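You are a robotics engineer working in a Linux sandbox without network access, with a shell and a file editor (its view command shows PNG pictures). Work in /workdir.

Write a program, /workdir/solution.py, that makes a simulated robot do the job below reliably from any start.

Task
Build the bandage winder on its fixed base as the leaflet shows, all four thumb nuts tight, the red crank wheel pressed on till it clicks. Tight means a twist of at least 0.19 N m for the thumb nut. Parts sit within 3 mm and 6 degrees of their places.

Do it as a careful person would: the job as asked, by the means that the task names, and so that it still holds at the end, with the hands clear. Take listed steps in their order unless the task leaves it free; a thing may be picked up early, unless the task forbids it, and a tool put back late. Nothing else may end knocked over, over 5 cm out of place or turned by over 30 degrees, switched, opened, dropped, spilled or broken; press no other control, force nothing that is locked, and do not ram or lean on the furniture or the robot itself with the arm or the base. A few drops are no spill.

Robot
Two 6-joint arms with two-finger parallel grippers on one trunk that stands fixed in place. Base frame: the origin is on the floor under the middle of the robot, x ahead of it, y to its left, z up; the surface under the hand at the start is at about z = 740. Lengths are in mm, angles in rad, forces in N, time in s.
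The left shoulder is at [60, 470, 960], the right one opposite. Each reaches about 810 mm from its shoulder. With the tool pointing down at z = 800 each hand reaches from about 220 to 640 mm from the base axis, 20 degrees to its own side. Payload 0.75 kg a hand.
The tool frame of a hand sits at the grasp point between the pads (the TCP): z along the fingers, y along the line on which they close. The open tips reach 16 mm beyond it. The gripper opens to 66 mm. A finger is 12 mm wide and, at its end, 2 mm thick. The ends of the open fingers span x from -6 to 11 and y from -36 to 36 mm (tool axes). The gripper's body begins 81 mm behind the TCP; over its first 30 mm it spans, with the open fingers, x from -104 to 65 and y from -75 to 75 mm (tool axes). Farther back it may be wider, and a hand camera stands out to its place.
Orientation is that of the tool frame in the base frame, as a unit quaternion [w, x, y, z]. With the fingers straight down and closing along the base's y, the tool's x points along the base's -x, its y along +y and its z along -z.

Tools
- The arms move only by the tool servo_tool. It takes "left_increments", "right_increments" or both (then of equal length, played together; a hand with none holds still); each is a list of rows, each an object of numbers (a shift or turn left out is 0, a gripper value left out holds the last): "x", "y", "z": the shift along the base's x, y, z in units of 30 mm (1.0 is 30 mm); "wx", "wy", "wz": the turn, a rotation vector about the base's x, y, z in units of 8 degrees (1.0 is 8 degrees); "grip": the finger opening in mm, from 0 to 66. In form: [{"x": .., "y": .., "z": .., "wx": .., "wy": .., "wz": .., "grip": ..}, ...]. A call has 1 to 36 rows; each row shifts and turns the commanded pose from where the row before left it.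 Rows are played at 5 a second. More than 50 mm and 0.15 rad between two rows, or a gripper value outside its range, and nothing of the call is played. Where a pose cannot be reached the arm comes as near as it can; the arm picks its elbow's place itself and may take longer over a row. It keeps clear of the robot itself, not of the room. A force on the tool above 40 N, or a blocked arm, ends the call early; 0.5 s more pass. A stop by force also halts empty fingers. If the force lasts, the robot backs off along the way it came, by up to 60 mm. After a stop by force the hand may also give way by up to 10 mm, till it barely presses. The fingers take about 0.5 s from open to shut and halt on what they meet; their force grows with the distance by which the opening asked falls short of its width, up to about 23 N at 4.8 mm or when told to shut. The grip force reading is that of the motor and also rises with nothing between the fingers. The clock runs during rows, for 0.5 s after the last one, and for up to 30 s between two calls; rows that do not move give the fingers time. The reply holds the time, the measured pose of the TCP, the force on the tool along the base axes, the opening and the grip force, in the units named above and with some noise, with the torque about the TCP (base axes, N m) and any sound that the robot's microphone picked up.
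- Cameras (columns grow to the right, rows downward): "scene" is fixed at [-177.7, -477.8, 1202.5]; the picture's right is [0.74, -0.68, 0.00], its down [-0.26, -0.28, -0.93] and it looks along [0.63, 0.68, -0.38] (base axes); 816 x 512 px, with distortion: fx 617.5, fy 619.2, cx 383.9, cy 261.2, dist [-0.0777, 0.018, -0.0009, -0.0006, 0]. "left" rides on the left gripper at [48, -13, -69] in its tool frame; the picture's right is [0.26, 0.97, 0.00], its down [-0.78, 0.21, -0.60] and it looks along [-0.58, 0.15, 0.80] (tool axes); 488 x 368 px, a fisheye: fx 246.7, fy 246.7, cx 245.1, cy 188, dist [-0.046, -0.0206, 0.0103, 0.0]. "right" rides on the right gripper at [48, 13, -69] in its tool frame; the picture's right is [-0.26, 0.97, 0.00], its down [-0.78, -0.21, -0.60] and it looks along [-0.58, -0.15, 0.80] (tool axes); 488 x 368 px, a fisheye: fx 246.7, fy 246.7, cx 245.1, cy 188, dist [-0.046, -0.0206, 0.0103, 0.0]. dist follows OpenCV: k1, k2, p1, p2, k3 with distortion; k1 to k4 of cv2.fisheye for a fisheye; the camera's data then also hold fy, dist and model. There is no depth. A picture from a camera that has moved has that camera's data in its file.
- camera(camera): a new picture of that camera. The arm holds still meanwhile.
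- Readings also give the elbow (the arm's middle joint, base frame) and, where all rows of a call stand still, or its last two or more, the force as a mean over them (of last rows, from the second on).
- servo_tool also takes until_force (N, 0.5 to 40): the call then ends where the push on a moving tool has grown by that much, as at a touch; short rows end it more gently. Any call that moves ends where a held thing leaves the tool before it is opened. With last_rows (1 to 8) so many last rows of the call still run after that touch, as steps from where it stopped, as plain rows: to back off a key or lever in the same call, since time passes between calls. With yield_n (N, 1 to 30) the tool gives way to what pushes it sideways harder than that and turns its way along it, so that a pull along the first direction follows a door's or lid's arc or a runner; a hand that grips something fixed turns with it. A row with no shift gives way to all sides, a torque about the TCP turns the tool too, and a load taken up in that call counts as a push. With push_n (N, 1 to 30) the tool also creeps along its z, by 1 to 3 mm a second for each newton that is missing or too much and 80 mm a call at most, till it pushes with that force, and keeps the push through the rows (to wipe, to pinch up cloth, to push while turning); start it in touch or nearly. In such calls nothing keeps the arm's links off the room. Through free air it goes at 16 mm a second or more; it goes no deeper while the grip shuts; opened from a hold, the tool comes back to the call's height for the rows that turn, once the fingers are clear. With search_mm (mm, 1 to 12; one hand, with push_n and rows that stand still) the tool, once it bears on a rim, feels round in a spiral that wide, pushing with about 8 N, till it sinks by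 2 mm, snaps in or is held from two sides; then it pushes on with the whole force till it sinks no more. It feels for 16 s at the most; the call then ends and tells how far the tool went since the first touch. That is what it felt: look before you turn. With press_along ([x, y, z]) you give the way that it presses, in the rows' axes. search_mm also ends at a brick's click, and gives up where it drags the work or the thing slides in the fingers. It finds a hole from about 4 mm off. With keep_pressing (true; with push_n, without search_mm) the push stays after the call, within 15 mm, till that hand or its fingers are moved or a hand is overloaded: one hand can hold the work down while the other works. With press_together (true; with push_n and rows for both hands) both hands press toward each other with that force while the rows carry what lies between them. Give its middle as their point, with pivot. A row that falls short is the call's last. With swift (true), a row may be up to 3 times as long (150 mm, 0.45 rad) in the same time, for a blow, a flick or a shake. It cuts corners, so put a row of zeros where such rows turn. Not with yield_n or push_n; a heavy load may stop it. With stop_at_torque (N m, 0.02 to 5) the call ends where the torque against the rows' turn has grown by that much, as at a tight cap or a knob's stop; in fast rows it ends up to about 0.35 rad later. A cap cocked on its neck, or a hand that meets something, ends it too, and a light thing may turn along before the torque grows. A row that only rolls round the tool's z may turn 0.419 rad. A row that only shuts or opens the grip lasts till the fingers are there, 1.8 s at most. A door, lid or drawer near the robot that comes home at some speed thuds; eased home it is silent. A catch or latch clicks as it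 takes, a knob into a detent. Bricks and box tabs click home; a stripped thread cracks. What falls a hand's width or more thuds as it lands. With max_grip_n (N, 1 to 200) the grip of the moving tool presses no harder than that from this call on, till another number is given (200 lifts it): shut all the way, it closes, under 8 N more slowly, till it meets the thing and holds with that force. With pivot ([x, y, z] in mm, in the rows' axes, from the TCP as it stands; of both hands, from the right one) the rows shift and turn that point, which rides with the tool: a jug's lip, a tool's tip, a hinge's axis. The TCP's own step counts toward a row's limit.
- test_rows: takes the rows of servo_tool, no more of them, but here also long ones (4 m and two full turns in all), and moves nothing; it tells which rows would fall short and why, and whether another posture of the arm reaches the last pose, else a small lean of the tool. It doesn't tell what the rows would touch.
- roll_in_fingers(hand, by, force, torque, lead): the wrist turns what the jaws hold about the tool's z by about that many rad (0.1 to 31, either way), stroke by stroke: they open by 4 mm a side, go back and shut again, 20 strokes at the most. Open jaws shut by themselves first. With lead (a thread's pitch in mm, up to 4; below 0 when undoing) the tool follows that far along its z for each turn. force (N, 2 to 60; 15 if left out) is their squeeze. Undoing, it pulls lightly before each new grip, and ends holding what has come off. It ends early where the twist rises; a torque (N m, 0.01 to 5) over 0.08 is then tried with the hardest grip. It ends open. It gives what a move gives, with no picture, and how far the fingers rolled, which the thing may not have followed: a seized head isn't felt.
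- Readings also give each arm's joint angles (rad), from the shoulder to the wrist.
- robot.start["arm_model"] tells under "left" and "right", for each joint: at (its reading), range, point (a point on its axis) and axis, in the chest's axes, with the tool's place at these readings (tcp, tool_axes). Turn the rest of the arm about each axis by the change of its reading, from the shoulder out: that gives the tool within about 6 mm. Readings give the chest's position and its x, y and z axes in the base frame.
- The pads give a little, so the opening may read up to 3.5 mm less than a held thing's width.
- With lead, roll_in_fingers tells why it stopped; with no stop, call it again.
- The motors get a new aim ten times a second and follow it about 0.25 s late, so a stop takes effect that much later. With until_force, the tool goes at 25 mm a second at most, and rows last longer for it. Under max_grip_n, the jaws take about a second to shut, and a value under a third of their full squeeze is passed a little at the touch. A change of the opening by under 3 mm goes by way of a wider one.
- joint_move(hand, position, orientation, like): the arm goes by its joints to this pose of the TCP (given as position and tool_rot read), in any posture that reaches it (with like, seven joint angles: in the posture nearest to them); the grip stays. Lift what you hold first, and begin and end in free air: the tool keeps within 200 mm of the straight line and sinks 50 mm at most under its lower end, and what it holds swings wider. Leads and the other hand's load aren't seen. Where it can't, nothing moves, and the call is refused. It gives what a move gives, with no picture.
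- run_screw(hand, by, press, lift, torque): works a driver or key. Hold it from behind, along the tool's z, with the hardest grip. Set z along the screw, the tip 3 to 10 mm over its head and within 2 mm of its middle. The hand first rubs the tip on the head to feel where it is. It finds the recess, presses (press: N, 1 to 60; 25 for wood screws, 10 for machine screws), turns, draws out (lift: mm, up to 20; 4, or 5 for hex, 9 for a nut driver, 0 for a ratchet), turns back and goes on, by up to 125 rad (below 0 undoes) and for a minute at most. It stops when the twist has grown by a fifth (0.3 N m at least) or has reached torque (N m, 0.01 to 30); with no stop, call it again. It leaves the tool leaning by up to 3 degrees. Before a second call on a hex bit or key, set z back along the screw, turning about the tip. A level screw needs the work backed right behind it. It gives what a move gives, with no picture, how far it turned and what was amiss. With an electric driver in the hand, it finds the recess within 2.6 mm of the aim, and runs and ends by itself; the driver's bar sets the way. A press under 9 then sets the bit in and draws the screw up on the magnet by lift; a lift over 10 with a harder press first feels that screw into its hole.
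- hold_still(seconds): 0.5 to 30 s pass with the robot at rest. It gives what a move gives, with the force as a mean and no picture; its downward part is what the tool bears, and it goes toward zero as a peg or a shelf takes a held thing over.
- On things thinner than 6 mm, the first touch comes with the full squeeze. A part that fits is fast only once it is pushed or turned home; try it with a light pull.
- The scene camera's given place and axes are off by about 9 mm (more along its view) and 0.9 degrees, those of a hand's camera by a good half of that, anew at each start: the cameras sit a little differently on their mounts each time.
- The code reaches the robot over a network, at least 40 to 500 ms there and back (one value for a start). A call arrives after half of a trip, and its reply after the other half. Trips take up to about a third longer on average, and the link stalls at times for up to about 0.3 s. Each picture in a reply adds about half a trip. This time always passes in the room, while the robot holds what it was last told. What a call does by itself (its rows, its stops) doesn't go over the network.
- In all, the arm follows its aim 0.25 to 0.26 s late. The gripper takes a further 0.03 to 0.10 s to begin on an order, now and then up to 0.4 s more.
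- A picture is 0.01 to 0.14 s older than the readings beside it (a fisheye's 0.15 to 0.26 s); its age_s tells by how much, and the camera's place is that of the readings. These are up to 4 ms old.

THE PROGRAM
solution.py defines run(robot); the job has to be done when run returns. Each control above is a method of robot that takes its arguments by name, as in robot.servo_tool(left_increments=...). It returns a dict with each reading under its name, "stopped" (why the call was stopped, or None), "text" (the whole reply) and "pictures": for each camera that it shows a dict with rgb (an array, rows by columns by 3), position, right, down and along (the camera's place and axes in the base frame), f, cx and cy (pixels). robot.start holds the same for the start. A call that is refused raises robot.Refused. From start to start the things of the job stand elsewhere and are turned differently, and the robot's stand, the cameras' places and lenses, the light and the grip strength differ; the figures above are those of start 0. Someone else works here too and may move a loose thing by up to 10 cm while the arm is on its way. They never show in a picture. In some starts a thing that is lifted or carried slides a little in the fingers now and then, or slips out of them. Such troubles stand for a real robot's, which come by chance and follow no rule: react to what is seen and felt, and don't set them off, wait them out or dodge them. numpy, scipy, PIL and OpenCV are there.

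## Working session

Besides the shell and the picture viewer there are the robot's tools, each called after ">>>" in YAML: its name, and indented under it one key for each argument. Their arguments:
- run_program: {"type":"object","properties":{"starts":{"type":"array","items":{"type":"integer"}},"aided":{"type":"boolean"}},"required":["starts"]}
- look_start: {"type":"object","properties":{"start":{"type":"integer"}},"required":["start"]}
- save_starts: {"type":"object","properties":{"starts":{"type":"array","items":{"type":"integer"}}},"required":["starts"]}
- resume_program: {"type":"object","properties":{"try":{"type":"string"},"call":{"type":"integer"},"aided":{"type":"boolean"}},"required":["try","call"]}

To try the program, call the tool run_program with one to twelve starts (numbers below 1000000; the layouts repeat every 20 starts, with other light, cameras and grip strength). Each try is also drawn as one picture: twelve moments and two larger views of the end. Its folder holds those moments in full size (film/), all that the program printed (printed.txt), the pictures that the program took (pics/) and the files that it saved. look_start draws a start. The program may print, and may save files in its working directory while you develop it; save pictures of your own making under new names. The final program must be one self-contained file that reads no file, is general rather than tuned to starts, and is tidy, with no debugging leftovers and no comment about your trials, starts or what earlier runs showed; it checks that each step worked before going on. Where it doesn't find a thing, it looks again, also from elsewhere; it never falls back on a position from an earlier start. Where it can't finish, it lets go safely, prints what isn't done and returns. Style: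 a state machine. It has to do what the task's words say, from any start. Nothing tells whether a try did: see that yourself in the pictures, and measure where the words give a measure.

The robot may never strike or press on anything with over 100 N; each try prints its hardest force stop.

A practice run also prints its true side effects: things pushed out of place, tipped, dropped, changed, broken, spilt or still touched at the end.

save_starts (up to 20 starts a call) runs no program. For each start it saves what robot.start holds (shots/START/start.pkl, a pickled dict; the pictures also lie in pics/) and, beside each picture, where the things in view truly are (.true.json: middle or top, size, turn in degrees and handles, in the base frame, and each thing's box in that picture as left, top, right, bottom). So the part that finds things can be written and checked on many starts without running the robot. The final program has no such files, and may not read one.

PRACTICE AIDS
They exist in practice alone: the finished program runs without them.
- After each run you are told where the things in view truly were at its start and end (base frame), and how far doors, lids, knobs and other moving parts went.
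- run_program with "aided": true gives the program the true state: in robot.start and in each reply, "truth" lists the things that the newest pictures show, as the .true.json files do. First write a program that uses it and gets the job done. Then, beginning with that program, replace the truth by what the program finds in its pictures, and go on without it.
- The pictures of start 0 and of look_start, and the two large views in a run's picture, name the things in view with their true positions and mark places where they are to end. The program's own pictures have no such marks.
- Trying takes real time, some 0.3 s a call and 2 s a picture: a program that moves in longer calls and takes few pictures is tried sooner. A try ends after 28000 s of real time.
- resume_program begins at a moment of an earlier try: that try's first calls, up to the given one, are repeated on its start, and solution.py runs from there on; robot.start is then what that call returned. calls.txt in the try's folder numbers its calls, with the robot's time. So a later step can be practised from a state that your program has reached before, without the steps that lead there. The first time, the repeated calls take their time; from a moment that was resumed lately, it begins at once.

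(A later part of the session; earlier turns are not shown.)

```bash
cd /workdir; cat src/e_world.py
```

```text
# ---------------------------------------------------------------------------------------------
# The things on the table: finding them and keeping track of them
# ---------------------------------------------------------------------------------------------
KIT = dict(plate=1, rack=1, cheek=2, roller=3, bearing=2, spindle=1, bar=2, nut=4, wheel=1)
# How a thing is found: its material, the heights at which that shows, the height of its origin,
# and the turns at which its footprint is tried.
Sign = namedtuple("Sign", "kind material heights level yaws")
SIGNS = (Sign("plate", "brown", (17,), PLATE_HEIGHT, range(0, 90, 6)),
         Sign("roller", "cream", (22,), RACK_AXIS["roller"], range(0, 180, 5)),
         Sign("roller", "cream", (9,), 7, range(0, 180, 5)),
         Sign("spindle", "steel", (21,), RACK_AXIS["spindle"], range(0, 180, 5)),
         Sign("spindle", "steel", (9,), 8.8, range(0, 180, 5)),
         Sign("cheek", "blue", (12, 32, 52), 0, range(0, 180, 5)),
         Sign("bar", "wood", (2, 10), 0, range(0, 180, 5)),
         Sign("wheel", "red", (3, 16), 0, (0,)),
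         Sign("bearing", "brass", (2, 7, 15), 0, (0,)),
         Sign("nut", "black", (3, 13), 0, (0,)))
# Turns that leave the footprint much the same, so that only a closer look tells them apart.
TURNS = dict(plate=(0, 90, 180, 270), rack=(0,), cheek=(0, 180), roller=(0,), bearing=range(0, 180, 30),
             spindle=(0,), bar=(0,), nut=(0,), wheel=range(0, 360, 20))
LEAST_SHARE = dict(plate=0.65, rack=0.3, cheek=0.66, roller=0.6, bearing=0.35, spindle=0.4, bar=0.55, nut=0.55, wheel=0.42)
CELL = 2.0
AREA_X, AREA_Y = np.arange(180, 860, CELL), np.arange(-560, 660, CELL)


def cells(points):
    """Row and column of points in a map of the table."""
    return (np.clip(np.rint((points[..., 1] - AREA_Y[0]) / CELL), 0, len(AREA_Y) - 1).astype(int),
            np.clip(np.rint((points[..., 0] - AREA_X[0]) / CELL), 0, len(AREA_X) - 1).astype(int))


def fill(image, points, value):
    """Fills the convex hull of points (column, row)."""
    cv2.fillConvexPoly(image, cv2.convexHull(np.rint(points * 8).astype(np.int32)), value, shift=3)


@functools.cache
def stencil(sign, yaw):
    """A filter that answers 1 to the footprint of a thing with nothing of its colour around it."""
    model = MODELS[sign.kind]
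    half = int(model.radius / CELL) + 8
    inner = np.zeros((2 * half + 1,) * 2, np.uint8)
    for solid in model.solids:
        if solid.material == MATERIAL[sign.material]:
            fill(inner, apply(turn("z", yaw), solid.points)[:, :2] / CELL + half, 1)
    ring = cv2.dilate(inner, disc(6)) - cv2.dilate(inner, disc(2))
    return (inner / inner.sum() - ring / ring.sum()).astype(np.float32)


class Part(Frame):
    """state is "unseen", "loose", "held" or "mounted"."""

    def __init__(self, belief, kind):
        super().__init__(belief, MODELS[kind])
        self.kind, self.state = kind, "unseen"
        self.unturned = None        # its pose in a skewed hand, in case the fingers have not lined it up
        self.evidence = 0.0         # what speaks for its lying this way round

    def lay(self, T, sigma):
        self.put(None, T, sigma, shift(*T[:3, 3]))
        self.state = "loose"

    def nudge(self, sigma):
        """It may have been moved by about that much."""
        self.belief.P[self.slots, self.slots] += np.diag((sigma / np.maximum(self.sigma, 1e-9)) ** 2)

    def put_down(self, sigma):
        self.lay(flat(*self.T[:2, 3], TABLE - self.model.underside, heading(self.T)), sigma)

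    def hold(self, arm, T, slide=1.0):
        self.put(arm.hand, T, sigmas((2 * slide, 0.4, 2 * slide), (1.0, 3 * slide, 1.0)), shift(*PAD))
        self.state, arm.load = "held", self

    def mount(self, plate, T):
        self.put(plate, T, sigmas(1.5, 2))
        self.state = "mounted"


class Plan:
    """A picture laid flat on the table, to search for footprints in."""

    REACH = 340

    def __init__(self, picture):
        self.picture, self.levels = picture, {}
        x, y = picture.T[:2, 3]
        self.xs, self.ys = AREA_X[np.abs(AREA_X - x) < self.REACH], AREA_Y[np.abs(AREA_Y - y) < self.REACH]

    def read(self, image, height):
        if height not in self.levels:
            x, y = np.meshgrid(self.xs, self.ys)
            points = np.c_[x.ravel(), y.ravel(), np.full(x.size, TABLE + height)]
            self.levels[height] = self.picture.pixels(points).reshape(*x.shape, 2)
        return self.picture.read(image.astype(np.float32), self.levels[height])

    def candidates(self, sign, free):
        """The likeliest poses of a thing among the free pixels, best first."""
        likeness = ramp(self.picture.like(sign.material), 0.3, 0.7) * free
        shown = np.min([self.read(likeness, height) for height in sign.heights], axis=0)
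        area, found = np.sum(stencil(sign, 0) > 0), []
        _, labels = cv2.connectedComponents(cv2.dilate((shown > 0.5).astype(np.uint8), disc(4)))
        for label, (rows, columns) in enumerate(find_objects(labels), 1):
            patch = shown[rows, columns] * (labels[rows, columns] == label)
            for _ in range(3):
                if patch.sum() < 0.3 * area:
                    break
                scores = np.array([cv2.filter2D(patch, -1, stencil(sign, yaw), borderType=cv2.BORDER_CONSTANT)
                                   for yaw in sign.yaws])
                turned, row, column = best = np.unravel_index(scores.argmax(), scores.shape)
                if scores[best] < 0.3:
                    break
                T = flat(self.xs[columns][column], self.ys[rows][row], TABLE + sign.level, sign.yaws[turned])
                found.append((scores[best], T))
                taken = np.zeros(patch.shape, np.uint8)
                fill(taken, (apply(T, MODELS[sign.kind].points)[:, :2] - (self.xs[columns][0], self.ys[rows][0])) / CELL, 1)
                patch = patch * (cv2.dilate(taken, disc(3)) == 0)
        return [T for _, T in sorted(found, key=lambda item: -item[0])]


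class World:
    def __init__(self, robot):
        self.belief = Belief()
        self.arms = self.left, self.right = [Arm(robot, self.belief, side) for side in ("left", "right")]
        self.parts = [Part(self.belief, kind) for kind, count in KIT.items() for _ in range(count)]
        self.plate, self.rack = self.parts[:2]
        self.trial, self.decoys, self.missed = Frame(self.belief), [], None
        self.strangers = np.zeros((len(AREA_Y), len(AREA_X)), np.float32)

    def of(self, kind, state):
        return [part for part in self.parts if part.kind == kind and part.state == state]

    def known(self):
        return [part for part in self.parts if part.state != "unseen"]

    def hiding(self, arm):
        other = self.left if arm is self.right else self.right
        return self.known() + arm.fingers + other.fingers + [other.body]

    def look(self, arm, search=True):
        """Takes a picture, and learns from it where the hand and the things are."""
        picture = arm.snap()
        if self.plate.state != "unseen" and Outline(picture, self.plate, self.hiding(arm)).doubt() > 2.5:
            self.anchor(arm, picture)
        fit = self.track(arm, picture)
        if search:
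            self.search(arm, picture)
        return fit

    def anchor(self, arm, picture):
        """Brings a hand that is badly known to terms with the plate, if that is far from where it should show."""
        fit = Fit(picture, [self.plate], self.hiding(arm))
        plain = fit.match(self.plate)
        fit.undo()
        free = picture.valid & ~picture.cover(arm.fingers, 2)
        for T in Plan(picture).candidates(SIGNS[0], free)[:1] if plain < 0.65 else ():
            quarter = 90 * round((heading(self.plate.T) - heading(T)) / 90)
            self.trial.model = self.plate.model
            self.trial.put(picture.camera, inv(picture.T) @ T @ turn("z", quarter), sigmas(10, 4))
            fit = Fit(picture, [self.trial], arm.fingers, 20)
            better, seen = fit.share(self.trial) > 0.55 and fit.match(self.trial) > plain + 0.08, self.trial.local
            note("anchor", plain, fit.share(self.trial), fit.match(self.trial), better)
            fit.undo()
            if better:
                self.belief.align(self.plate, self.trial.put(picture.camera, seen))

    def track(self, arm, picture):
        """Fits all known things; those that are plainly not where they were become unseen."""
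        bodies, hiding = self.known(), self.hiding(arm)
        if arm.load:
            self.refit_load(arm, picture)
        fit = Fit(picture, bodies, hiding)
        poor = [body for body in fit.outlines if fit.match(body) < 0.3]
        if poor:
            fit.undo()
            for body in poor:
                if body.state == "loose" and body is not self.plate and self.gone(picture, body, hiding):
                    body.state = "unseen"
            fit = Fit(picture, [body for body in bodies if body not in poor], self.hiding(arm))
        fit.keep()
        return fit

    def unsettle(self, part):
        """Taking a part may have nudged those around it."""
        for other in self.known():
            if other.state == "loose" and other is not self.plate and norm(other.T[:2, 3] - part.T[:2, 3]) < part.model.radius + 50:
                other.nudge(on_table(2.5, 1.5))

    def find_mounted(self, arm, picture, part, places):
        """Takes the best fitting of several poses on the plate as that of a part, and tells how well it fits."""
        results = []
        for place in places:
            part.mount(self.plate, place)
            fit = Fit(picture, [part], self.hiding(arm))
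            results.append((fit.match(part), place))
            fit.undo()
        part.mount(self.plate, max(results, key=lambda result: result[0])[1])
        fit = Fit(picture, [part], self.hiding(arm))
        fit.keep()
        return fit.match(part)

    def refit_load(self, arm, picture):
        """A held part may have slid or swung in the fingers since it was last seen."""
        part, before, results = arm.load, arm.load.local, []
        guesses = [(swing, slide, shift(*PAD) @ turn("y", swing) @ shift(*-PAD) @ before) for swing, slide
                   in ((0, 0.3), (0, 1), (3, 1), (-3, 1), (7, 1), (-7, 1), (12, 1.5), (-12, 1.5), (18, 2), (-18, 2), (0, 4))]
        if part.unturned is not None:
            way = gap(shift(*-PAD) @ before, shift(*-PAD) @ part.unturned)[3:]
            guesses += [(0, 2, shift(*PAD) @ pose(rotation=rotation(way * share)) @ shift(*-PAD) @ before) for share in (0.25, 0.5, 0.75, 1)]
        for swing, slide, guess in guesses:
            part.hold(arm, guess, slide)
            fit = Fit(picture, [part], self.hiding(arm))
            results.append((0.75 * fit.match(part) + 0.25 * fit.share(part) - 0.003 * abs(swing), part.local))
            fit.undo()
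            if results[-1][0] > 0.72:
                break
        share, found = max(results, key=lambda result: result[0])
        note("load", np.array([r[0] for r in results]), gap(before, found) / sigmas(1, 1))
        part.hold(arm, found if share > 0.3 else before, 0.3)

    @staticmethod
    def colour(picture, body, hiding):
        """The share of a body that is in view, and how much that looks as it should."""
        pixels = picture.pixels(apply(body.T, body.model.skin[::1 + len(body.model.skin) // 150]))
        _, owner, material, _ = picture.render([body] + [other for other in hiding if other is not body], pixels)
        shown = (owner == 0) & picture.inside(pixels)
        if not shown.any():
            return 0.0, 0.0
        column, row = np.rint(pixels[shown]).astype(int).T
        return shown.sum() / max(np.sum(picture.render([body], pixels)[1] == 0), 1), picture.likeness[material[shown], row, column].mean()

    def gone(self, picture, body, hiding):
        shown, colour = self.colour(picture, body, hiding)
        return shown > 0.6 and colour < 0.4 and norm(body.T[:3, 3] - picture.T[:3, 3]) < 380

    def search(self, arm, picture):
        """Looks for the things that are unseen."""
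        plan = Plan(picture)
        for sign in SIGNS:
            wanted = len(self.of(sign.kind, "unseen"))
            if wanted and self.worth_trying(sign):
                free = picture.valid & ~picture.cover(self.hiding(arm), 1)
                for T in plan.candidates(sign, free)[:wanted + 2]:
                    for part in self.of(sign.kind, "unseen")[:1]:
                        self.identify(arm, picture, part, [T], on_table(4, 4 if len(sign.yaws) > 1 else 12))
            if sign is SIGNS[1]:
                self.search_rack(arm, picture)
        for spindle in self.of("spindle", "loose"):
            self.orient(arm, picture, spindle)

    def worth_trying(self, sign):
        """A known rack tells where its parts lie.  Steel looks much like a shadow, so it is a last resort."""
        if sign.kind in RACK_AXIS and (sign.level == RACK_AXIS[sign.kind]) != (self.rack.state == "unseen"):
            return False
        return sign.kind == "plate" or (self.plate.state != "unseen" and (sign.kind != "spindle" or self.missed == "spindle"))

    def search_rack(self, arm, picture):
        """The rack shows little of itself and the spindle has no colour, so the rollers lead to both."""
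        def in_notch(rack, part):
            x, y, _ = apply(inv(rack), part.T[:3, 3])
            return np.abs(x - np.array(RACK_NOTCHES)).min() < 6 and abs(y) < 7

        racked = [part for part in self.of("roller", "loose") if part.T[2, 3] > TABLE + 15 and norm((part.T - picture.T)[:3, 3]) < 420]
        if racked and (self.rack.state == "unseen" or not all(in_notch(self.rack.T, part) for part in racked)):
            places = [part.T @ shift(-x, 0, -RACK_AXIS["roller"]) for part in racked for x in RACK_NOTCHES]
            places = [T for k, T in enumerate(places) if all(norm((T - other)[:3, 3]) > 5 for other in places[:k])]
            counts = [sum(in_notch(T, part) for part in racked) for T in places]
            self.identify(arm, picture, self.rack, [T for T, count in zip(places, counts) if count == max(counts)], on_table(2, 1))
            for part in self.of("bar", "loose") + racked if self.rack.state == "loose" else ():
                if self.overlaps(part) if part.kind == "bar" else not in_notch(self.rack.T, part):
                    part.state = "unseen"
        for kind in RACK_AXIS if self.rack.state == "loose" else ():
            for part in self.of(kind, "unseen")[:1]:
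                self.identify(arm, picture, part, [self.rack.T @ shift(x, 0, RACK_AXIS[kind]) for x in range(-100, 101, 40)], on_table(2.5, 1.5))

    def orient(self, arm, picture, spindle):
        """The ends of the spindle differ little, so the evidence of all pictures is added up."""
        hiding, self.trial.model = [body for body in self.hiding(arm) if body is not spindle], spindle.model
        evidence = []
        for half in HALF_TURNS:
            fit = Fit(picture, [self.trial.put(None, spindle.T @ half, on_table(3, 3))], hiding, 10)
            evidence.append(fit.evidence(self.trial))
            fit.undo()
        if min(evidence) > -99:
            spindle.evidence += evidence[0] - evidence[1]
            note("orient", evidence[0] - evidence[1], spindle.evidence)
        if spindle.evidence < 0:
            spindle.rest, spindle.evidence = spindle.rest @ HALF_TURNS[1], -spindle.evidence
            spindle.nudge(on_table(3, 1))
            self.belief.set(self.belief.x)

    def identify(self, arm, picture, part, places, sigma, strictness=1.0):
        """Takes the place and turn that fit best, if they fit well, as those of a thing."""
        part.state = "unseen"
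        hiding, results = self.hiding(arm), []
        places = [T for T in places if not any(kind == part.kind and norm(T[:2, 3] - spot) < 15 for kind, spot in self.decoys)]
        for T in [place @ turn("z", yaw) for place in places for yaw in TURNS[part.kind]]:
            part.lay(T, sigma)
            if not self.overlaps(part):
                results.append((self.colour(picture, part, hiding), T))
        least_shown = 0.25 if part is self.rack else 0.55
        poses = [T for (shown, _), T in sorted(results, key=lambda result: -result[0][1]) if shown > least_shown]
        results = []
        for T in poses[:2 if part.kind == "wheel" else 8]:
            part.lay(T, sigma)
            fit = Fit(picture, [part], hiding, 20 if part is self.plate else 10)
            shown, colour = self.colour(picture, part, hiding)
            merit = fit.evidence(part) if part.kind == "bearing" else fit.share(part, 0)
            results.append((merit, fit.share(part, 0), shown, colour - self.halo(picture, part, hiding), part.T, inv(picture.T) @ part.T))
            fit.undo()
        _, share, shown, colour, T, seen = max(results, key=lambda result: result[0], default=(0, 0, 0, 0, None, None))
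        if results: note("identify", part.kind, [round(b[1], 2) for b in results], round(share, 2), T[:2, 3].round(), round(shown, 2), round(colour, 2))
        least_colour = 0.35 if part.kind in ("bearing", "rack") else 0.45
        if share > strictness * LEAST_SHARE[part.kind] and shown > least_shown and colour > strictness * least_colour:
            part.lay(T, on_table(40, 12))
            self.belief.align(part, self.trial.put(picture.camera, seen))
            Fit(picture, [part], hiding, 4).keep()
        else:
            part.state = "unseen"

    @staticmethod
    def halo(picture, part, hiding):
        """What it counts against a small part that its colour goes on around it."""
        if part.kind not in ("bearing", "nut"):
            return 0.0
        ring = picture.cover([part], 5) & ~picture.cover([part], 2) & ~picture.cover(hiding, 2) & picture.valid
        spill = picture.likeness[part.model.solids[0].material][ring].sum() / (ring.sum() + 1)
        return float(spill) * (10 if part.kind == "bearing" else 2)

    def overlaps(self, part):
        """Whether the middle of a thing lies within the bounds of another."""
        middle = apply(part.T, part.model.middle)
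        for other in self.known():
            if other is not part and not (other is self.rack and middle[2] > TABLE + 15 and part.kind in RACK_AXIS) and part is not self.rack:
                point = apply(inv(other.T), middle)
                if np.all((point > other.model.points.min(axis=0) - 4) & (point < other.model.points.max(axis=0) + 4)):
                    return True
        return False

    def map_strangers(self, pictures):
        """Heights of the coloured things that are no parts of the kit."""
        x, y = np.meshgrid(AREA_X[::2], AREA_Y[::2])
        heights = np.array([10, 30, 50, 70, 90])
        votes = np.zeros((len(heights), *x.shape))
        for picture in pictures:
            rgb = picture.rgb + 0.03
            tint = np.log(rgb.max(axis=2) / rgb.min(axis=2))
            vote = np.where(tint > 0.25, 1.0 * ~picture.cover(self.known(), 5), -9.0 * (tint < 0.1) * (rgb[..., 1] > 0.6))
            for level, height in zip(votes, heights):
                pixels = picture.pixels(np.c_[x.ravel(), y.ravel(), np.full(x.size, TABLE + height)]).reshape(*x.shape, 2)
                level += picture.read((vote * picture.valid).astype(np.float32), pixels, cv2.INTER_NEAREST)
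        solid = [cv2.morphologyEx((level > 1.5).astype(np.uint8), cv2.MORPH_OPEN, disc(1)) for level in votes]
        tops = np.max(solid * (heights + 15)[:, None, None], axis=0).astype(np.float32)
        self.strangers = cv2.resize(tops, self.strangers.shape[::-1], interpolation=cv2.INTER_NEAREST)
```

```bash
cd /workdir; cat src/f_plan.py
```

```text
# ---------------------------------------------------------------------------------------------
# Choosing an arm, a grasp and, where one grasp will not do, a place to put a part down in between
# ---------------------------------------------------------------------------------------------
TILTS = (0, 10, 20, 27, 34, 40, 45, 49, -10, -20, -28, -35, -41, -46)
ALL_TURNS = turn("z", range(0, 360, 10))
ROLLS = turn("y", [0, -12, 12, -24, 24])
ONCE = turn("z", [0])
# How a part is handled: its width between the fingers; the spots at which it is gripped, each with
# what speaks against seating it so; the hand's yaws; the turns that leave the part the same on the
# table and in its seat; and the points that go into the seat.
Handling = namedtuple("Handling", "width spots yaws lying seated feet")
HOLES, JOURNALS, MIDDLE = [(a * STUD_PLACE, 0, 0) for a in BOTH], [(0, a * STUD_PLACE, 0) for a in BOTH], [(0, 0, 0)]
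HANDLING = dict(
    cheek=Handling(15.8, [(-12, 0, 44, 0), (15, 0, 44, 0.3), (-36, 0, 44, 1.5), (-64, 0, 44, 9), (64, 0, 44, 9)],
                   (0, 180), ONCE, ONCE, HOLES),
    roller=Handling(13.8, [(0, 0, 1, 0), (0, -20, 1, 0.3), (0, 20, 1, 0.3)], (90, 270), ROLLS,
                    np.vstack([half @ ROLLS for half in HALF_TURNS]), JOURNALS),
    bearing=Handling(22.8, [(0, 0, 10, 0), (-7, 0, 13, 0.8), (7, 0, 13, 0.8)], (0, 180), ONCE, HALF_TURNS,
                     [(a * 11, 0, 0) for a in BOTH]),
    spindle=Handling(14.6, [(0, -5, 1, 0), (0, -25, 1, 0.3), (0, 15, 1, 0.3)], (90, 270), ROLLS, ROLLS, JOURNALS),
    bar=Handling(15.8, [(0, 0, 9.5, 0)] + [(a * x, 0, 9.5, cost) for x, cost in ((20, 0.3), (42, 2), (66, 9)) for a in BOTH],
                 (0, 180), ONCE, HALF_TURNS, HOLES),
    nut=Handling(24.6, [(0, 0, 11, 0)], (0,), ALL_TURNS, ALL_TURNS, MIDDLE),
    wheel=Handling(51.8, [(0, 0, 11, 0)], (0,), ALL_TURNS, ALL_TURNS, MIDDLE))
PICK_GAP, RELEASE_GAP = 14.0, 8.0       # by so much the fingers open wider than the part
# goal is the hand's pose to take a part with, and grasp the same in the part's axes once the fingers
# have lined it up; direct tells whether the part goes straight to its seat.
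Route = namedtuple("Route", "cost arm goal opening grasp direct skewed")


@functools.cache
def grasps(kind):
    """Poses of the hand in the axes of a part, and what speaks against taking it and seating it so."""
    handling, poses, costs = HANDLING[kind], [], []
    for (*spot, cost), yaw, tilt in itertools.product(handling.spots, handling.yaws, TILTS):
        poses.append(flat(*spot, yaw) @ turn("y", -tilt) @ DOWN @ shift(*-PAD))
        costs.append((tilt / 40) ** 2 + np.array([0.1 * cost, cost]))
    return np.array(poses), *np.transpose(costs)


def backed(T, distance):
    """Poses of the hand, drawn back halfway between straight up and its own axis."""
    way = (0, 0, 1) - T[..., :3, 2]
    T = T.copy()
    T[..., :3, 3] += distance * way / np.linalg.norm(way, axis=-1, keepdims=True)
    return T


def skew(T, lean, yaw):
    """Poses of the hand, leaned toward a finger and turned about the upright, both about the pads."""
    about = spin("z", np.arctan2(-T[..., 0, 1], T[..., 1, 1]))
    about[..., :3, 3] = T[..., :3, :3] @ PAD + T[..., :3, 3]
    return about @ shift(z=0.1 * abs(lean)) @ turn("z", yaw) @ turn("x", lean) @ inv(about) @ T


class Room:
    """The heights of all that stands on the table, but for one part."""

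    MARGINS = (2, 4, 6, 9, 14, 24)

    def __init__(self, world, without):
        tops = np.zeros_like(world.strangers)
        for part in world.known():
            own = np.zeros_like(tops)
            for solid in sorted(part.model.solids, key=lambda solid: apply(part.T, solid.points)[:, 2].max()):
                points = apply(part.T, solid.points)
                fill(own, (points[:, :2] - (AREA_X[0], AREA_Y[0])) / CELL, points[:, 2].max() - TABLE)
            if part.state == "loose":
                world.strangers[cv2.dilate(own, disc(6)) > 0] = 0
            if part is not without:
                tops = np.maximum(tops, own)
        self.tops, self.strangers = (np.dstack([cv2.dilate(heights, disc(int(margin / CELL) - 1)) for margin in self.MARGINS])
                                     for heights in (tops, world.strangers))

    def clearance(self, points, maps):
        """By how much points clear the things in maps, up to the widest margin."""
        (rows, columns), heights = cells(points), points[..., 2] - TABLE
        widest, clearance = maps[rows, columns, -1], np.full(heights.shape, float(self.MARGINS[-1]))
        near = (widest > 0) & (heights - widest < self.MARGINS[-1])
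        tops = maps[rows[near], columns[near]]
        clearance[near] = np.minimum(self.MARGINS, np.where(tops > 0, heights[near, None] - tops, np.inf)).max(axis=1)
        return clearance

    def crowding(self, poses, points):
        """What speaks against a hand at each of the poses."""
        points, body = apply(poses, points), points[:, 2] < -20
        parts, strangers = self.clearance(points, self.tops), self.clearance(points, self.strangers).min(axis=1)
        parts[:, body] = np.minimum(parts[:, body], points[:, body, 2] - TABLE) - 3
        parts = parts.min(axis=1)
        return np.where(parts > 0.5, 3 / np.maximum(parts, 0.5), np.inf) + 6 * ramp(strangers, 24, 0) ** 2


class Planner:
    """Plans for one part that is to go to a seat, into which it sinks by depth."""

    DETOUR = 2.5

    def __init__(self, world, part, seat, depth):
        self.world, self.part, self.seat, self.depth, self.room = world, part, seat, depth, Room(world, part)
        self.handling = HANDLING[part.kind]
        self.grasps, self.oddness, unfitness = grasps(part.kind)
        self.onward = {arm: self.seating(arm, self.grasps).min(axis=1) + unfitness for arm in world.arms}

    def costs(self, arm, poses, opening, way=(0, 0, 30), crowded=True):
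        """What speaks against hand poses at which a part is gripped or let go; way is where the part comes from."""
        flats = poses.reshape(-1, 4, 4)
        costs = arm.strain(flats) + 5 * flats[:, 2, 1] ** 2
        chosen = np.flatnonzero(np.isfinite(costs))
        flats, points = flats[chosen], arm.points(opening)
        costs[chosen] += 0.3 * np.maximum(arm.strain(shift(*way) @ flats), arm.strain(backed(flats, 50)))
        if crowded and len(chosen):
            costs[chosen] += np.maximum(*[self.room.crowding(backed(flats, back), points) for back in (0, 30)])
        return costs.reshape(poses.shape[:-2])

    def taking(self, T, grasps):
        """Hand poses (grasps x turns) that take the part from T."""
        return (T @ self.handling.lying)[..., None, :, :, :] @ grasps[:, None]

    def seating(self, arm, grasps):
        """What speaks against the hand poses (grasps x turns) that put the part into its seat."""
        poses = self.seat @ self.handling.seated @ grasps[:, None]
        costs = self.costs(arm, poses, self.handling.width + RELEASE_GAP, self.seat[:3, 2] * (self.depth + 10))
        if self.part.kind == "nut":
            costs = costs + 20 / np.maximum(np.sum(costs < 6, axis=1, keepdims=True), 0.5)
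        return costs

    def stroke(self, arm, grasp):
        """The first and last yaw of the longest clockwise turn that this grasp can give a nut on its stud."""
        yaws = np.arange(360, -360, -5)
        free = self.costs(arm, self.seat @ turn("z", yaws) @ grasp, self.handling.width + PICK_GAP) < 6
        runs = [list(run) for is_free, run in itertools.groupby(range(len(yaws)), free.__getitem__) if is_free]
        if not runs:
            raise Trouble("the hand cannot turn the nut")
        return yaws[max(runs, key=len)][[0, -1]]

    def routes(self, lean=0, yaw=0):
        skewed = bool(lean or yaw)
        poses = skew(self.taking(self.part.T, self.grasps), lean, yaw)
        opening = (self.handling.width + 14 * abs(np.sin(yaw * DEG))) / np.cos(yaw * DEG) + PICK_GAP
        detour = self.DETOUR + min(costs.min() for costs in self.onward.values()) + (lean / 20) ** 2 + (yaw / 25) ** 2
        for arm in self.world.arms:
            costs = self.costs(arm, poses, min(opening, OPEN))
            for k, (turned, cost) in enumerate(zip(costs.argmin(axis=1), costs.min(axis=1))):
                taken = arm, poses[k, turned], min(opening, OPEN), self.grasps[k]
                if not skewed:
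                    yield Route(cost + self.onward[arm][k], *taken, True, skewed)
                if self.part.kind not in RACK_AXIS:
                    yield Route(cost + self.oddness[k] + detour, *taken, False, skewed)

    def route(self, skewed):
        """The best route with a hand that is square to the part, or with one that is skewed."""
        yaws = (0, -15, 15, -30, 30, -45, 45) if len(self.handling.lying) == 1 else (0,)
        skews = itertools.product((0, -10, 10, -20, 20, -28, 28), yaws) if skewed else [(0, 0)]
        routes = sorted((route for angles in skews for route in self.routes(*angles)), key=lambda route: route.cost)
        for route in routes[:8]:
            if not np.isfinite(route.cost) or route.direct or np.isfinite(self.stopover(route.arm, route.grasp)[0]):
                return route
        return next(route for route in routes if route.direct)

    def stopover(self, arm, grasp):
        """A free place on the table that this grasp reaches and a better one takes the part on from."""
        yaws = range(0, 360, 30) if len(self.handling.lying) < len(ALL_TURNS) else [0]
        places = np.array([flat(x, y, TABLE - self.part.model.underside, yaw)
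                           for x in range(290, 600, 30) for y in range(-280, 420, 30) for yaw in yaws])
        outline = apply(places, self.part.model.skin[::3]) * (1, 1, 0) + (0, 0, TABLE)
        room = np.minimum(self.room.clearance(outline, self.room.tops), self.room.clearance(outline, self.room.strangers)).min(axis=1)
        free = (room >= 9) & (outline[..., 0].min(axis=1) > 255)
        places, tightness = places[free], 1.5 * ramp(room[free], 24, 9)
        useful = [(other, np.argsort(costs)[:6]) for other, costs in self.onward.items()]

        def totals(places, crowded):
            opening = self.handling.width + PICK_GAP
            here = self.costs(arm, places[:, None] @ self.handling.lying @ grasp, opening, crowded=crowded)
            on = [(self.costs(other, self.taking(places[:, None], self.grasps[best]), opening, crowded=crowded).min(axis=2)
                   + self.onward[other][best]).min(axis=1) for other, best in useful]
            return here + np.min(on, axis=0)[:, None]

        likely = np.argsort(totals(places, False).min(axis=1) + tightness + np.arange(len(places)) * 0.013 % 0.1)[:30]
        costs = totals(places[likely], True) + tightness[likely, None]
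        place, turned = np.unravel_index(costs.argmin(), costs.shape)
        return costs[place, turned], places[likely[place]] @ self.handling.lying[turned]


def vantage(arms, point, yaw):
    """An arm and a pose of its hand that has a point in view, if it can be from about that side."""
    yaws, tilts = (grid.ravel() for grid in np.meshgrid(np.arange(0, 360, 15), (-30, -15, 0, 15, 30)))
    poses = shift(*point) @ turn("z", yaws) @ turn("y", -tilts) @ DOWN @ shift(20, 0, -190)
    costs = np.array([arm.strain(poses) - np.cos((yaws - yaw) * DEG) + (tilts / 30) ** 2 for arm in arms])
    side, best = np.unravel_index(costs.argmin(), costs.shape)
    return arms[side], poses[best]


def best_route(planners):
    """The best route for any of several like parts, and its planner.  A skewed hand is the last resort."""
    for skewed in (False, True):
        route, planner = min(((planner.route(skewed), planner) for planner in planners), key=lambda plan: plan[0].cost)
        if route.cost < 5 + Planner.DETOUR + min(costs.min() for costs in planner.onward.values()):
            break
    return route, planner
```

```bash
cd /workdir; cat src/g_job.py
```

```text
# ---------------------------------------------------------------------------------------------
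# The job
# ---------------------------------------------------------------------------------------------
def view(x, y, z, yaw=0.0, tilt=0.0):
    return flat(x, y, z, yaw) @ turn("y", -tilt) @ DOWN


VIEWS = ([("left", view(*spec)) for spec in ((300, 90, 1010, -10), (410, 170, 1030, -15), (540, 340, 1000, 0),
                                             (420, 370, 1040, 0), (290, 380, 1050, 5))]
         + [("right", view(*spec)) for spec in ((300, -20, 1010, 20), (430, -110, 1020, 20), (530, -230, 1000, 10),
                                                (420, -280, 1040, 0), (290, -260, 1050, 0))])
PARKED = dict(left=view(250, 430, 1000), right=view(250, -430, 1000))

# seat is the part's pose on the plate, and depth is how far it sinks into it along the seat's z.
Step = namedtuple("Step", "name kind seat depth")
SIDES = (("left", STUD_PLACE), ("right", -STUD_PLACE))
NUT_LEVEL = CHEEK_HEIGHT + BAR_HEIGHT
PITCH = 1.0
MOST_FAILURES = 9       # in one step
STEPS = (
    [Step(f"{side} cheek", "cheek", shift(y=y), STUD_HEIGHT) for side, y in SIDES]
    + [Step(f"roller {i + 1}", "roller", shift(x, 0, floor + 3.85), CHEEK_HEIGHT - floor) for i, (x, floor) in enumerate(ROLLER_SLOTS)]
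    + [Step(f"{side} bearing", "bearing", shift(NOTCH_X, y, NOTCH_FLOOR), CHEEK_HEIGHT - NOTCH_FLOOR) for side, y in SIDES]
    + [Step("spindle", "spindle", shift(NOTCH_X, 0, SPINDLE_HEIGHT), 11.0)]
    + [Step(f"{side} clamp bar", "bar", shift(0, y, CHEEK_HEIGHT), STUD_HEIGHT - CHEEK_HEIGHT) for side, y in SIDES]
    + [Step(f"{end} {side} nut", "nut", shift(x, y, NUT_LEVEL), STUD_HEIGHT - NUT_LEVEL)
       for end, x in (("far", STUD_PLACE), ("near", -STUD_PLACE)) for side, y in SIDES[::-1]]
    + [Step("crank wheel", "wheel", shift(NOTCH_X, SPINDLE_STOP, SPINDLE_HEIGHT) @ turn("x", 90), SPINDLE_STOP - SPINDLE_TIP)])


class Job:
    """Each state is a method that returns the name of the next one."""

    def __init__(self, robot):
        self.world = World(robot)
        self.todo, self.failures = list(STEPS), 0
        self.arm = self.part = self.planner = self.route = self.place = self.grasp = None
        self.tight = False
        self.parked = set()

    # Helpers -----------------------------------------------------------------------------------
    @property
    def step(self):
        return self.todo[0]

    @property
    def handling(self):
        return HANDLING[self.step.kind]

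    def use(self, arm):
        """Takes the other arm out of the way."""
        for other in self.world.arms:
            if other is not arm and other not in self.parked:
                other.travel(PARKED[other.side])
                self.parked.add(other)
        self.parked.discard(arm)
        self.arm = arm

    def look_from(self, arm, T):
        self.use(arm)
        arm.travel(T)
        return self.world.look(arm)

    def holding(self, height, offset=np.eye(4)):
        """The hand's pose that has the held part at a height over its seat."""
        return self.world.plate.T @ self.place @ shift(z=height) @ offset @ inv(self.part.local)

    def feet(self):
        """How far the part's feet are from their places, in the seat's axes."""
        return apply(inv(self.world.plate.T @ self.place) @ self.part.T, self.handling.feet) - self.handling.feet

    def look_at_load(self):
        fit = self.world.look(self.arm, search=False)
        note("  look", fit.match(self.part), fit.match(self.world.plate), self.arm.width, self.feet().ravel() if self.place is not None else "")
        if (fit.match(self.part) < 0.2 and self.place is not None) or self.arm.width < self.handling.width - 5:
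            raise Trouble(f"the {self.part.kind} is not in the fingers as it should be")

    def hover(self, height):
        """Moves the part over its seat, and again while friction leaves it off to a side."""
        for _ in range(3):
            self.arm.move(self.holding(height), 8)
            note("  hover", self.feet().ravel())
            if np.abs(self.feet()[:, :2]).max() < 0.9:
                break

    def rub(self, height, radius, yaw):
        """Rubs the held part in widening circles, so that it finds its way in."""
        rows = np.arange(1, 33)
        sizes = np.minimum(rows / 26, (33 - rows) / 5)
        offsets = [flat(radius * size * np.cos(row * np.pi / 4), radius * size * np.sin(row * np.pi / 4), 0,
                        yaw * size * np.sin(row * 0.4 * np.pi)) for row, size in zip(rows, sizes)]
        joints = self.arm.joints(self.holding(height, np.array(offsets + offsets[-1:] * 2)))
        if self.step.kind == "wheel":
            self.arm.push(joints)
        else:
            self.arm.send(joints + self.arm.BAND * (0, 1, 0, 0, 0, 0))
        note("  rubbed", self.feet().ravel())

    def round_stud(self, height, start, end, pace=8.0):
        """Joint angles that take the hand round a nut's stud from one yaw to another, by pace degrees a row."""
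        rows = np.arange(int(abs(end - start) / pace) + 3)
        speeds = np.minimum(1 + np.minimum(rows, rows[::-1]), 3)
        yaws = start + (end - start) * np.cumsum(speeds) / speeds.sum()
        return self.arm.joints(self.world.plate.T @ self.step.seat @ shift(z=height) @ turn("z", yaws) @ self.grasp)

    def twist(self, height, first, last):
        """Turns a nut in short steps; tells the yaw reached and whether the fingers slid over it.

        They ride up its corners, and so open a little, only under more twist than a tight nut needs.
        """
        arm, narrowest = self.arm, self.arm.width
        yaws = np.linspace(first, last, int((first - last) / 12.5) + 2)
        for start, end in zip(yaws, yaws[1:]):
            arm.push(self.round_stud(height, start, end)[-3::2], 1)
            note("    step", first - end, arm.width, arm.torque)
            if arm.width > narrowest + 0.7:
                return end, True
            narrowest = min(narrowest, arm.width)
        return last, False

    def approach(self, grasp):
        """Brings the open fingers round a part that is on the plate."""
        arm, part = self.arm, self.part
        arm.travel(backed(part.T @ grasp, 35), grip=self.handling.width + PICK_GAP)
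        self.world.look(arm, search=False)
        arm.move(backed(part.T @ grasp, 7), 8)
        arm.push(arm.line(part.T @ grasp, 4))

    def let_go(self):
        self.arm.grip(self.handling.width + RELEASE_GAP)
        self.arm.load = None

    # States: finding things --------------------------------------------------------------------
    def survey(self):
        """Looks over the table.  The plate has to be found before other things can be placed."""
        world, views, pictures = self.world, list(VIEWS), []
        for count, (side, T) in enumerate(views):
            picture = self.look_from(getattr(world, side), T).picture
            if world.plate.state != "unseen":
                picture.camera = SimpleNamespace(T=picture.T)
                pictures.append(picture)
            elif count < len(VIEWS):
                views.insert(max(len(views) - 5, count + 2), (side, shift(30, 0, 10) @ T))
        if world.plate.state == "unseen":
            raise Trouble("the base was not found")
        world.map_strangers(pictures)
        note("unseen", [p.kind for p in world.parts if p.state == "unseen"], world.plate.T[:2, 3])
        return "choose"

    def search(self):
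        """Looks for a missing part from other places, first where such a part was last seen."""
        world, kind = self.world, self.step.kind
        world.missed = kind
        last = min(world.of(kind, "unseen"), key=lambda part: norm(part.T[:2, 3] - self.arm.T[:2, 3])).T[:3, 3]
        views = [(getattr(world, side), shift(20, 25 - 50 * (self.failures % 2), -45) @ T) for side, T in VIEWS]
        views.sort(key=lambda view: norm(view[1][:2, 3] + (40, 0) - last[:2]))
        for arm, T in [vantage(world.arms, last, 90 * self.failures + yaw) for yaw in (0, 180) if last.any()] + views:
            self.look_from(arm, T)
            if world.of(kind, "loose"):
                return "choose"
        world.decoys.clear()
        raise Trouble(f"no {kind} was found")

    # States: taking a part ---------------------------------------------------------------------
    def choose(self):
        if not self.todo:
            return "finish"
        world, step = self.world, self.step
        planners = [Planner(world, part, world.plate.T @ step.seat, step.depth) for part in world.of(step.kind, "loose")]
        if not planners:
            return "search"
        self.route, self.planner = best_route(planners)
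        note("route", step.name, self.route.cost, self.route.arm.side, self.route.direct, self.route.skewed, self.route.goal[:3, 3], self.route.goal[:3, 2])
        if not np.isfinite(self.route.cost):
            raise Trouble(f"no grasp reaches a {step.kind}")
        self.part, self.place, self.tight = self.planner.part, None, False
        self.use(self.route.arm)
        self.arm.clicked = False
        return "pick"

    def pick(self):
        world, arm, part, goal = self.world, self.arm, self.part, self.route.goal
        width, planned = self.handling.width, part.T
        arm.travel(backed(goal, 70), grip=self.route.opening)
        picture = world.look(arm, search=False).picture
        before = part.T
        world.identify(arm, picture, part, [before], on_table(3, 6), 0.72)
        if part.state != "loose":
            world.decoys.append((part.kind, before[:2, 3]))
        world.search(arm, picture)
        change = gap(planned, part.T)
        note("  seen", part.state, change / sigmas(1, 1))
        symmetric = len(self.handling.lying) == len(ALL_TURNS)
        if part.state != "loose" or norm(change[:3]) > 12 or (norm(change[3:]) > 15 * DEG and not symmetric):
            raise Trouble(f"the {part.kind} is not where it was")
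        relative = inv(part.T) @ shift(*change[:3]) @ goal if symmetric else inv(planned) @ goal
        arm.move(backed(part.T @ relative, 24), 15)
        fit = world.look(arm, search=False)
        note("  near", fit.match(part), gap(arm.T, backed(part.T @ relative, 24)) / sigmas(1, 1))
        if part.state != "loose" or fit.match(part) < 0.3:
            raise Trouble(f"the {part.kind} is not where it was")
        arm.move(backed(part.T @ relative, 7), 8)
        arm.push(arm.line(part.T @ relative, 4))
        note("  at", gap(arm.T, part.T @ relative) / sigmas(1, 1))
        arm.grip(0)
        note("  width", arm.width, arm.reply[arm.side + "_grip_force"])
        if not width - 4.5 < arm.width < (self.route.opening - 1 if self.route.skewed else width + 1.5):
            raise Trouble(f"the fingers missed the {part.kind}")
        slip = inv(shift(*PAD)) @ inv(arm.T) @ part.T @ relative @ shift(*PAD)
        slip = shift(*PAD) @ twist(gap(np.eye(4), slip) * (1, 0, 1, 0, 1, 0)) @ shift(*-PAD)
        part.hold(arm, slip @ inv(relative if part.kind == "wheel" else self.route.grasp))
        part.unturned = slip @ inv(relative) if self.route.skewed and len(self.handling.lying) == 1 else None
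        world.unsettle(part)
        arm.move(shift(z=30) @ arm.T, 8)
        return "carry" if self.route.direct else "stop_over"

    def stop_over(self):
        """Puts the part down where a better grasp can take it."""
        arm, part = self.arm, self.part
        self.place, self.failures = None, self.failures + 1
        cost, place = self.planner.stopover(arm, inv(part.local))
        note("stopover", cost, place[:3, 3], heading(place))
        arm.travel(shift(z=25) @ place @ inv(part.local))
        self.look_at_load()
        arm.move(shift(z=7) @ place @ inv(part.local), 8)
        arm.push(arm.line(shift(z=-1.5) @ place @ inv(part.local), 4))
        note("  down", gap(part.T, place) / sigmas(1, 1))
        self.let_go()
        part.put_down(on_table(2, 2))
        arm.move(backed(arm.T, 50))
        self.world.look(arm)
        return "choose"

    # States: putting a part in -----------------------------------------------------------------
    def carry(self):
        arm, step = self.arm, self.step
        costs = self.planner.seating(arm, inv(self.part.local)[None])[0]
        note("  seating", costs.min())
        self.place = step.seat @ self.handling.seated[costs.argmin()]
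        if step.kind == "nut":
            self.place = step.seat @ turn("z", self.planner.stroke(arm, inv(self.part.local))[0])
        arm.travel(self.holding(max(step.depth + 24, STUD_HEIGHT + 20 - step.seat[2, 3])))
        self.look_at_load()
        return "insert"

    def insert(self):
        """Brings the part onto its seat and feels for the way in."""
        arm, depth, kind = self.arm, self.step.depth, self.step.kind
        lead_in, radius, yaw = dict(nut=(1.3, 2.5, 0), wheel=(2.5, 4, 0)).get(kind, (2.5, 4, 2))

        def entered():
            return self.feet()[:, 2].max() < depth - lead_in

        for _ in range(4):
            arm.move(self.holding(depth + 11), 8)
            self.look_at_load()
            self.hover(depth + 5)
            arm.push(arm.line(self.holding(depth - 6), 3))
            note("  down", self.feet().ravel(), arm.force)
            for rubbed in range(3):
                if rubbed or not entered():
                    self.rub(depth - 6, radius, yaw)
                self.look_at_load()
                if entered():
                    return dict(cheek="pass_shoulder", bar="pass_shoulder", nut="start_nut", wheel="press_wheel").get(kind, "push_home")
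            arm.push(arm.line(shift(*12 * self.planner.seat[:3, 2]) @ arm.T, 5))
        raise Trouble(f"the {self.step.name} does not go in")

    def pass_shoulder(self):
        """Swings a part to and fro as it comes down over the shoulders at which the studs' threads end.

        A soft arm that is held up pushes away from its base, so the swings are drawn toward that.
        """
        arm, shoulder = self.arm, STUD_SHOULDER - self.step.seat[2, 3]
        outward = (inv(self.world.plate.T @ self.place)[:3, :3] @ (arm.T - arm.base.T)[:3, 3])[:2]
        outward, rows = complex(*outward) / norm(outward), np.arange(1, 35)
        for swing in (2.8, 3.5, 4.5, 5.5, 3.0, 6.5):
            height = self.feet()[:, 2]
            if height.max() < shoulder - 1.8:
                return "push_home"
            heights = np.interp(rows, (0, 24), (min(height.mean(), shoulder + 5), shoulder - 7))
            swings = swing * np.sin(rows * np.pi / 3) * np.exp(1j * np.array([0, 1.2, -0.6, 0.6, -1.2, 0])[rows // 6])
            offsets = outward * (swings - 0.3 * swing - 0.35 * np.maximum(shoulder - heights, 0)) * ramp(rows, 35, 31)
            arm.push(arm.joints(self.holding(0, np.array([shift(o.real, o.imag, h) for o, h in zip(offsets, heights)]))))
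            self.look_at_load()
            note("  swung", swing, int(self.feet()[:, 2].max() < shoulder - 1.8), self.feet().ravel(), arm.force)
        return "push_home"

    def push_home(self):
        """Pushes in short stages, so that a part that binds is not forced but wiggled."""
        arm, overshoots = self.arm, [5, 5, 8, 8, 11]
        while overshoots:
            aim = max(self.feet()[:, 2].mean() - 18, -3)
            arm.push(arm.line(self.holding(aim), 6))
            note("  home", self.feet().ravel(), arm.force)
            height = self.feet()[:, 2].max()
            if height > max(aim + 7, 1.5):
                self.rub(max(height - 12, -overshoots[0]), 2, 1)
            elif aim > 0:
                continue
            overshoots.pop(0)
            self.look_at_load()
            if self.feet()[:, 2].max() < 5 and self.feet()[:, 2].mean() < 3.5:
                return "release"
        raise Trouble(f"the {self.step.name} does not go home")

    def start_nut(self):
        """Gives the nut its first turn, pressing it onto the thread."""
        self.grasp, start = inv(self.part.local), heading(self.place)
        first, last = self.planner.stroke(self.arm, self.grasp)
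        start += 360 * round((first - start) / 360)
        note("  yaws", start, first, last)
        self.arm.push(self.round_stud(self.feet()[0, 2] - 4, start, last))
        self.place = self.step.seat @ turn("z", last)
        return "release"

    def run_down(self):
        """Turns the nut stroke by stroke, first briskly and then feeling for the end of its way."""
        world, arm, part, seat = self.world, self.arm, self.part, self.step.seat
        self.grasp = self.planner.grasps[self.planner.onward[arm].argmin()]
        first, last = self.planner.stroke(arm, self.grasp)
        height, turned, unwatched, slips = self.feet()[0, 2], 0.0, 0.0, 0
        note("  tighten", first, last, self.grasp[:3, 2], height)
        part.mount(world.plate, seat @ shift(z=height))
        self.approach(turn("z", first) @ self.grasp)
        while turned < 360 * (self.step.depth / PITCH + 2):
            arm.grip(0)
            if abs(arm.width - self.handling.width + 1) > 3:
                raise Trouble(f"the fingers missed the {self.step.name}")
            if height - PITCH * (first - last) / 360 > 2.2 and not self.failures:
                arm.push(self.round_stud(height - 1, first, last), 1)
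                yaw, slipped = last, False
            else:
                yaw, slipped = self.twist(height - 1, first, last)
            note("  stroke", first - yaw, slipped, height, arm.width, arm.force, arm.torque)
            slips = slips + 1 if slipped else 0
            if slips == 3:
                self.tight = True
                return "release"
            turned, unwatched = turned + first - yaw, unwatched + first - yaw
            height = max(height - PITCH * (first - yaw) / 360, 0.5)
            arm.follow(self.round_stud(height, yaw, first), 2, self.handling.width + PICK_GAP)
            if unwatched > 300:
                part.mount(world.plate, seat @ shift(z=height))
                fit = world.look(arm, search=False)
                note("  nut", fit.match(part), self.feet().ravel(), height)
                height, unwatched = self.feet()[0, 2], 0.0
                if fit.match(part) < 0.3 or (turned > 900 and height > self.step.depth - 3.2):
                    raise Trouble(f"the {self.step.name} does not run on its thread")
                arm.move(world.plate.T @ seat @ shift(z=height) @ turn("z", first) @ self.grasp, 6)
        raise Trouble(f"the {self.step.name} does not come tight")

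    def press_wheel(self):
        """Pushes the wheel on, a little harder each time, till it clicks."""
        arm = self.arm
        for height in (4, -2, -4.5, -7, -9.5, -12):
            if not arm.clicked:
                arm.push(arm.line(self.holding(height), 4))
                note("  pressed", self.feet().ravel(), arm.force, arm.clicked)
        if not arm.clicked:
            raise Trouble("the crank wheel does not click")
        arm.move(shift(*1.5 * self.planner.seat[:3, 2]) @ arm.T, 4)
        return "release"

    def release(self):
        arm, part = self.arm, self.part
        self.grasp = inv(part.T) @ arm.T
        height = max(self.feet()[:, 2].mean(), 0) if part.kind in ("nut", "wheel") else 0
        self.let_go()
        part.mount(self.world.plate, self.place @ shift(z=height))
        arm.move(backed(arm.T, 50), 10)
        return "check"

    def check(self):
        """Looks whether the part is in its seat, short of it or not there at all, if need be from several sides."""
        world, arm, part, step = self.world, self.arm, self.part, self.step
        for yaw in (None, 0, 120, 240):
            fit = world.look(arm) if yaw is None else self.look_from(*vantage([arm], self.planner.seat[:3, 3], yaw))
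            match = fit.match(part)
            if match < 0.4:
                places = [self.place @ shift(z=height) for height in np.arange(0, step.depth + 2, 3)]
                match = world.find_mounted(arm, fit.picture, part, places)
            note("  mounted", match, fit.match(world.plate), self.feet().ravel())
            if match > 0.3 and np.abs(self.feet()[:, :2]).max() < 2.8:
                break
        else:
            part.state, self.place = "unseen", None
            raise Trouble(f"the {step.name} is not in its place")
        if part.kind == "nut" and not self.tight:
            return "run_down"
        if not arm.clicked if part.kind == "wheel" else self.feet()[:, 2].max() > 2.4:
            self.failures, self.tight = self.failures + 1, False
            return "run_down" if part.kind == "nut" else "regrip"
        self.todo.pop(0)
        self.failures, self.place = 0, None
        return "choose"

    def regrip(self):
        """Takes hold again of a part that stands short of its seat."""
        arm, part = self.arm, self.part
        self.approach(self.grasp)
        arm.grip(0)
        if abs(arm.width - self.handling.width + 1.5) > 3:
            raise Trouble(f"the fingers missed the {self.step.name}")
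        part.hold(arm, inv(arm.T) @ part.T)
        return dict(cheek="pass_shoulder", bar="pass_shoulder", wheel="press_wheel").get(part.kind, "push_home")

    # States: trouble and the end ---------------------------------------------------------------
    def recover(self):
        """Finds out whether the hand still holds its part, and gets clear."""
        world, arm, part = self.world, self.arm, self.part
        at_seat = self.place is not None and np.abs(self.feet()[:, :2]).max() < 8
        height = self.feet()[:, 2].max() if at_seat else np.inf
        if arm.load and arm.width > self.handling.width - 5:
            if part.kind in ("nut", "wheel") and height < self.step.depth - 1.5:
                return "release"
            arm.push(arm.line(self.holding(self.step.depth + 15) if height < self.step.depth + 10 else shift(z=20) @ arm.T, 6))
            return "stop_over"
        if arm.load and height < self.step.depth + 10:
            return "release"
        if arm.load:
            part.put_down(on_table(5, 5))
            part.state, arm.load, self.place = "unseen", None, None
        arm.grip(max(arm.width + 6, self.handling.width + RELEASE_GAP))
        arm.move(backed(arm.T, 40), 10)
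        if self.place is not None:
            return "check"
        world.look(arm)
        return "choose"

    def finish(self):
        """Puts down what the hand may still hold, takes both hands clear and tells what is left to do."""
        for action in (self.free_hand, lambda: self.use(None)):
            try:
                action()
            except Trouble as trouble:
                print(f"While finishing: {trouble}.")
        print("Not done: " + ", ".join(step.name for step in self.todo) + "." if self.todo else "The winder is built.")

    def free_hand(self):
        if self.arm.load:
            getattr(self, self.recover())()


def run(robot):
    job, state = Job(robot), "survey"
    while state:
        try:
            state = getattr(job, state)()
        except (Trouble, robot.Refused) as trouble:
            print(f"Trouble in {state}: {trouble}.")
            job.failures += 1
            state = "recover" if job.part else "survey"
        if state and job.failures > MOST_FAILURES:
            state = "finish"
```

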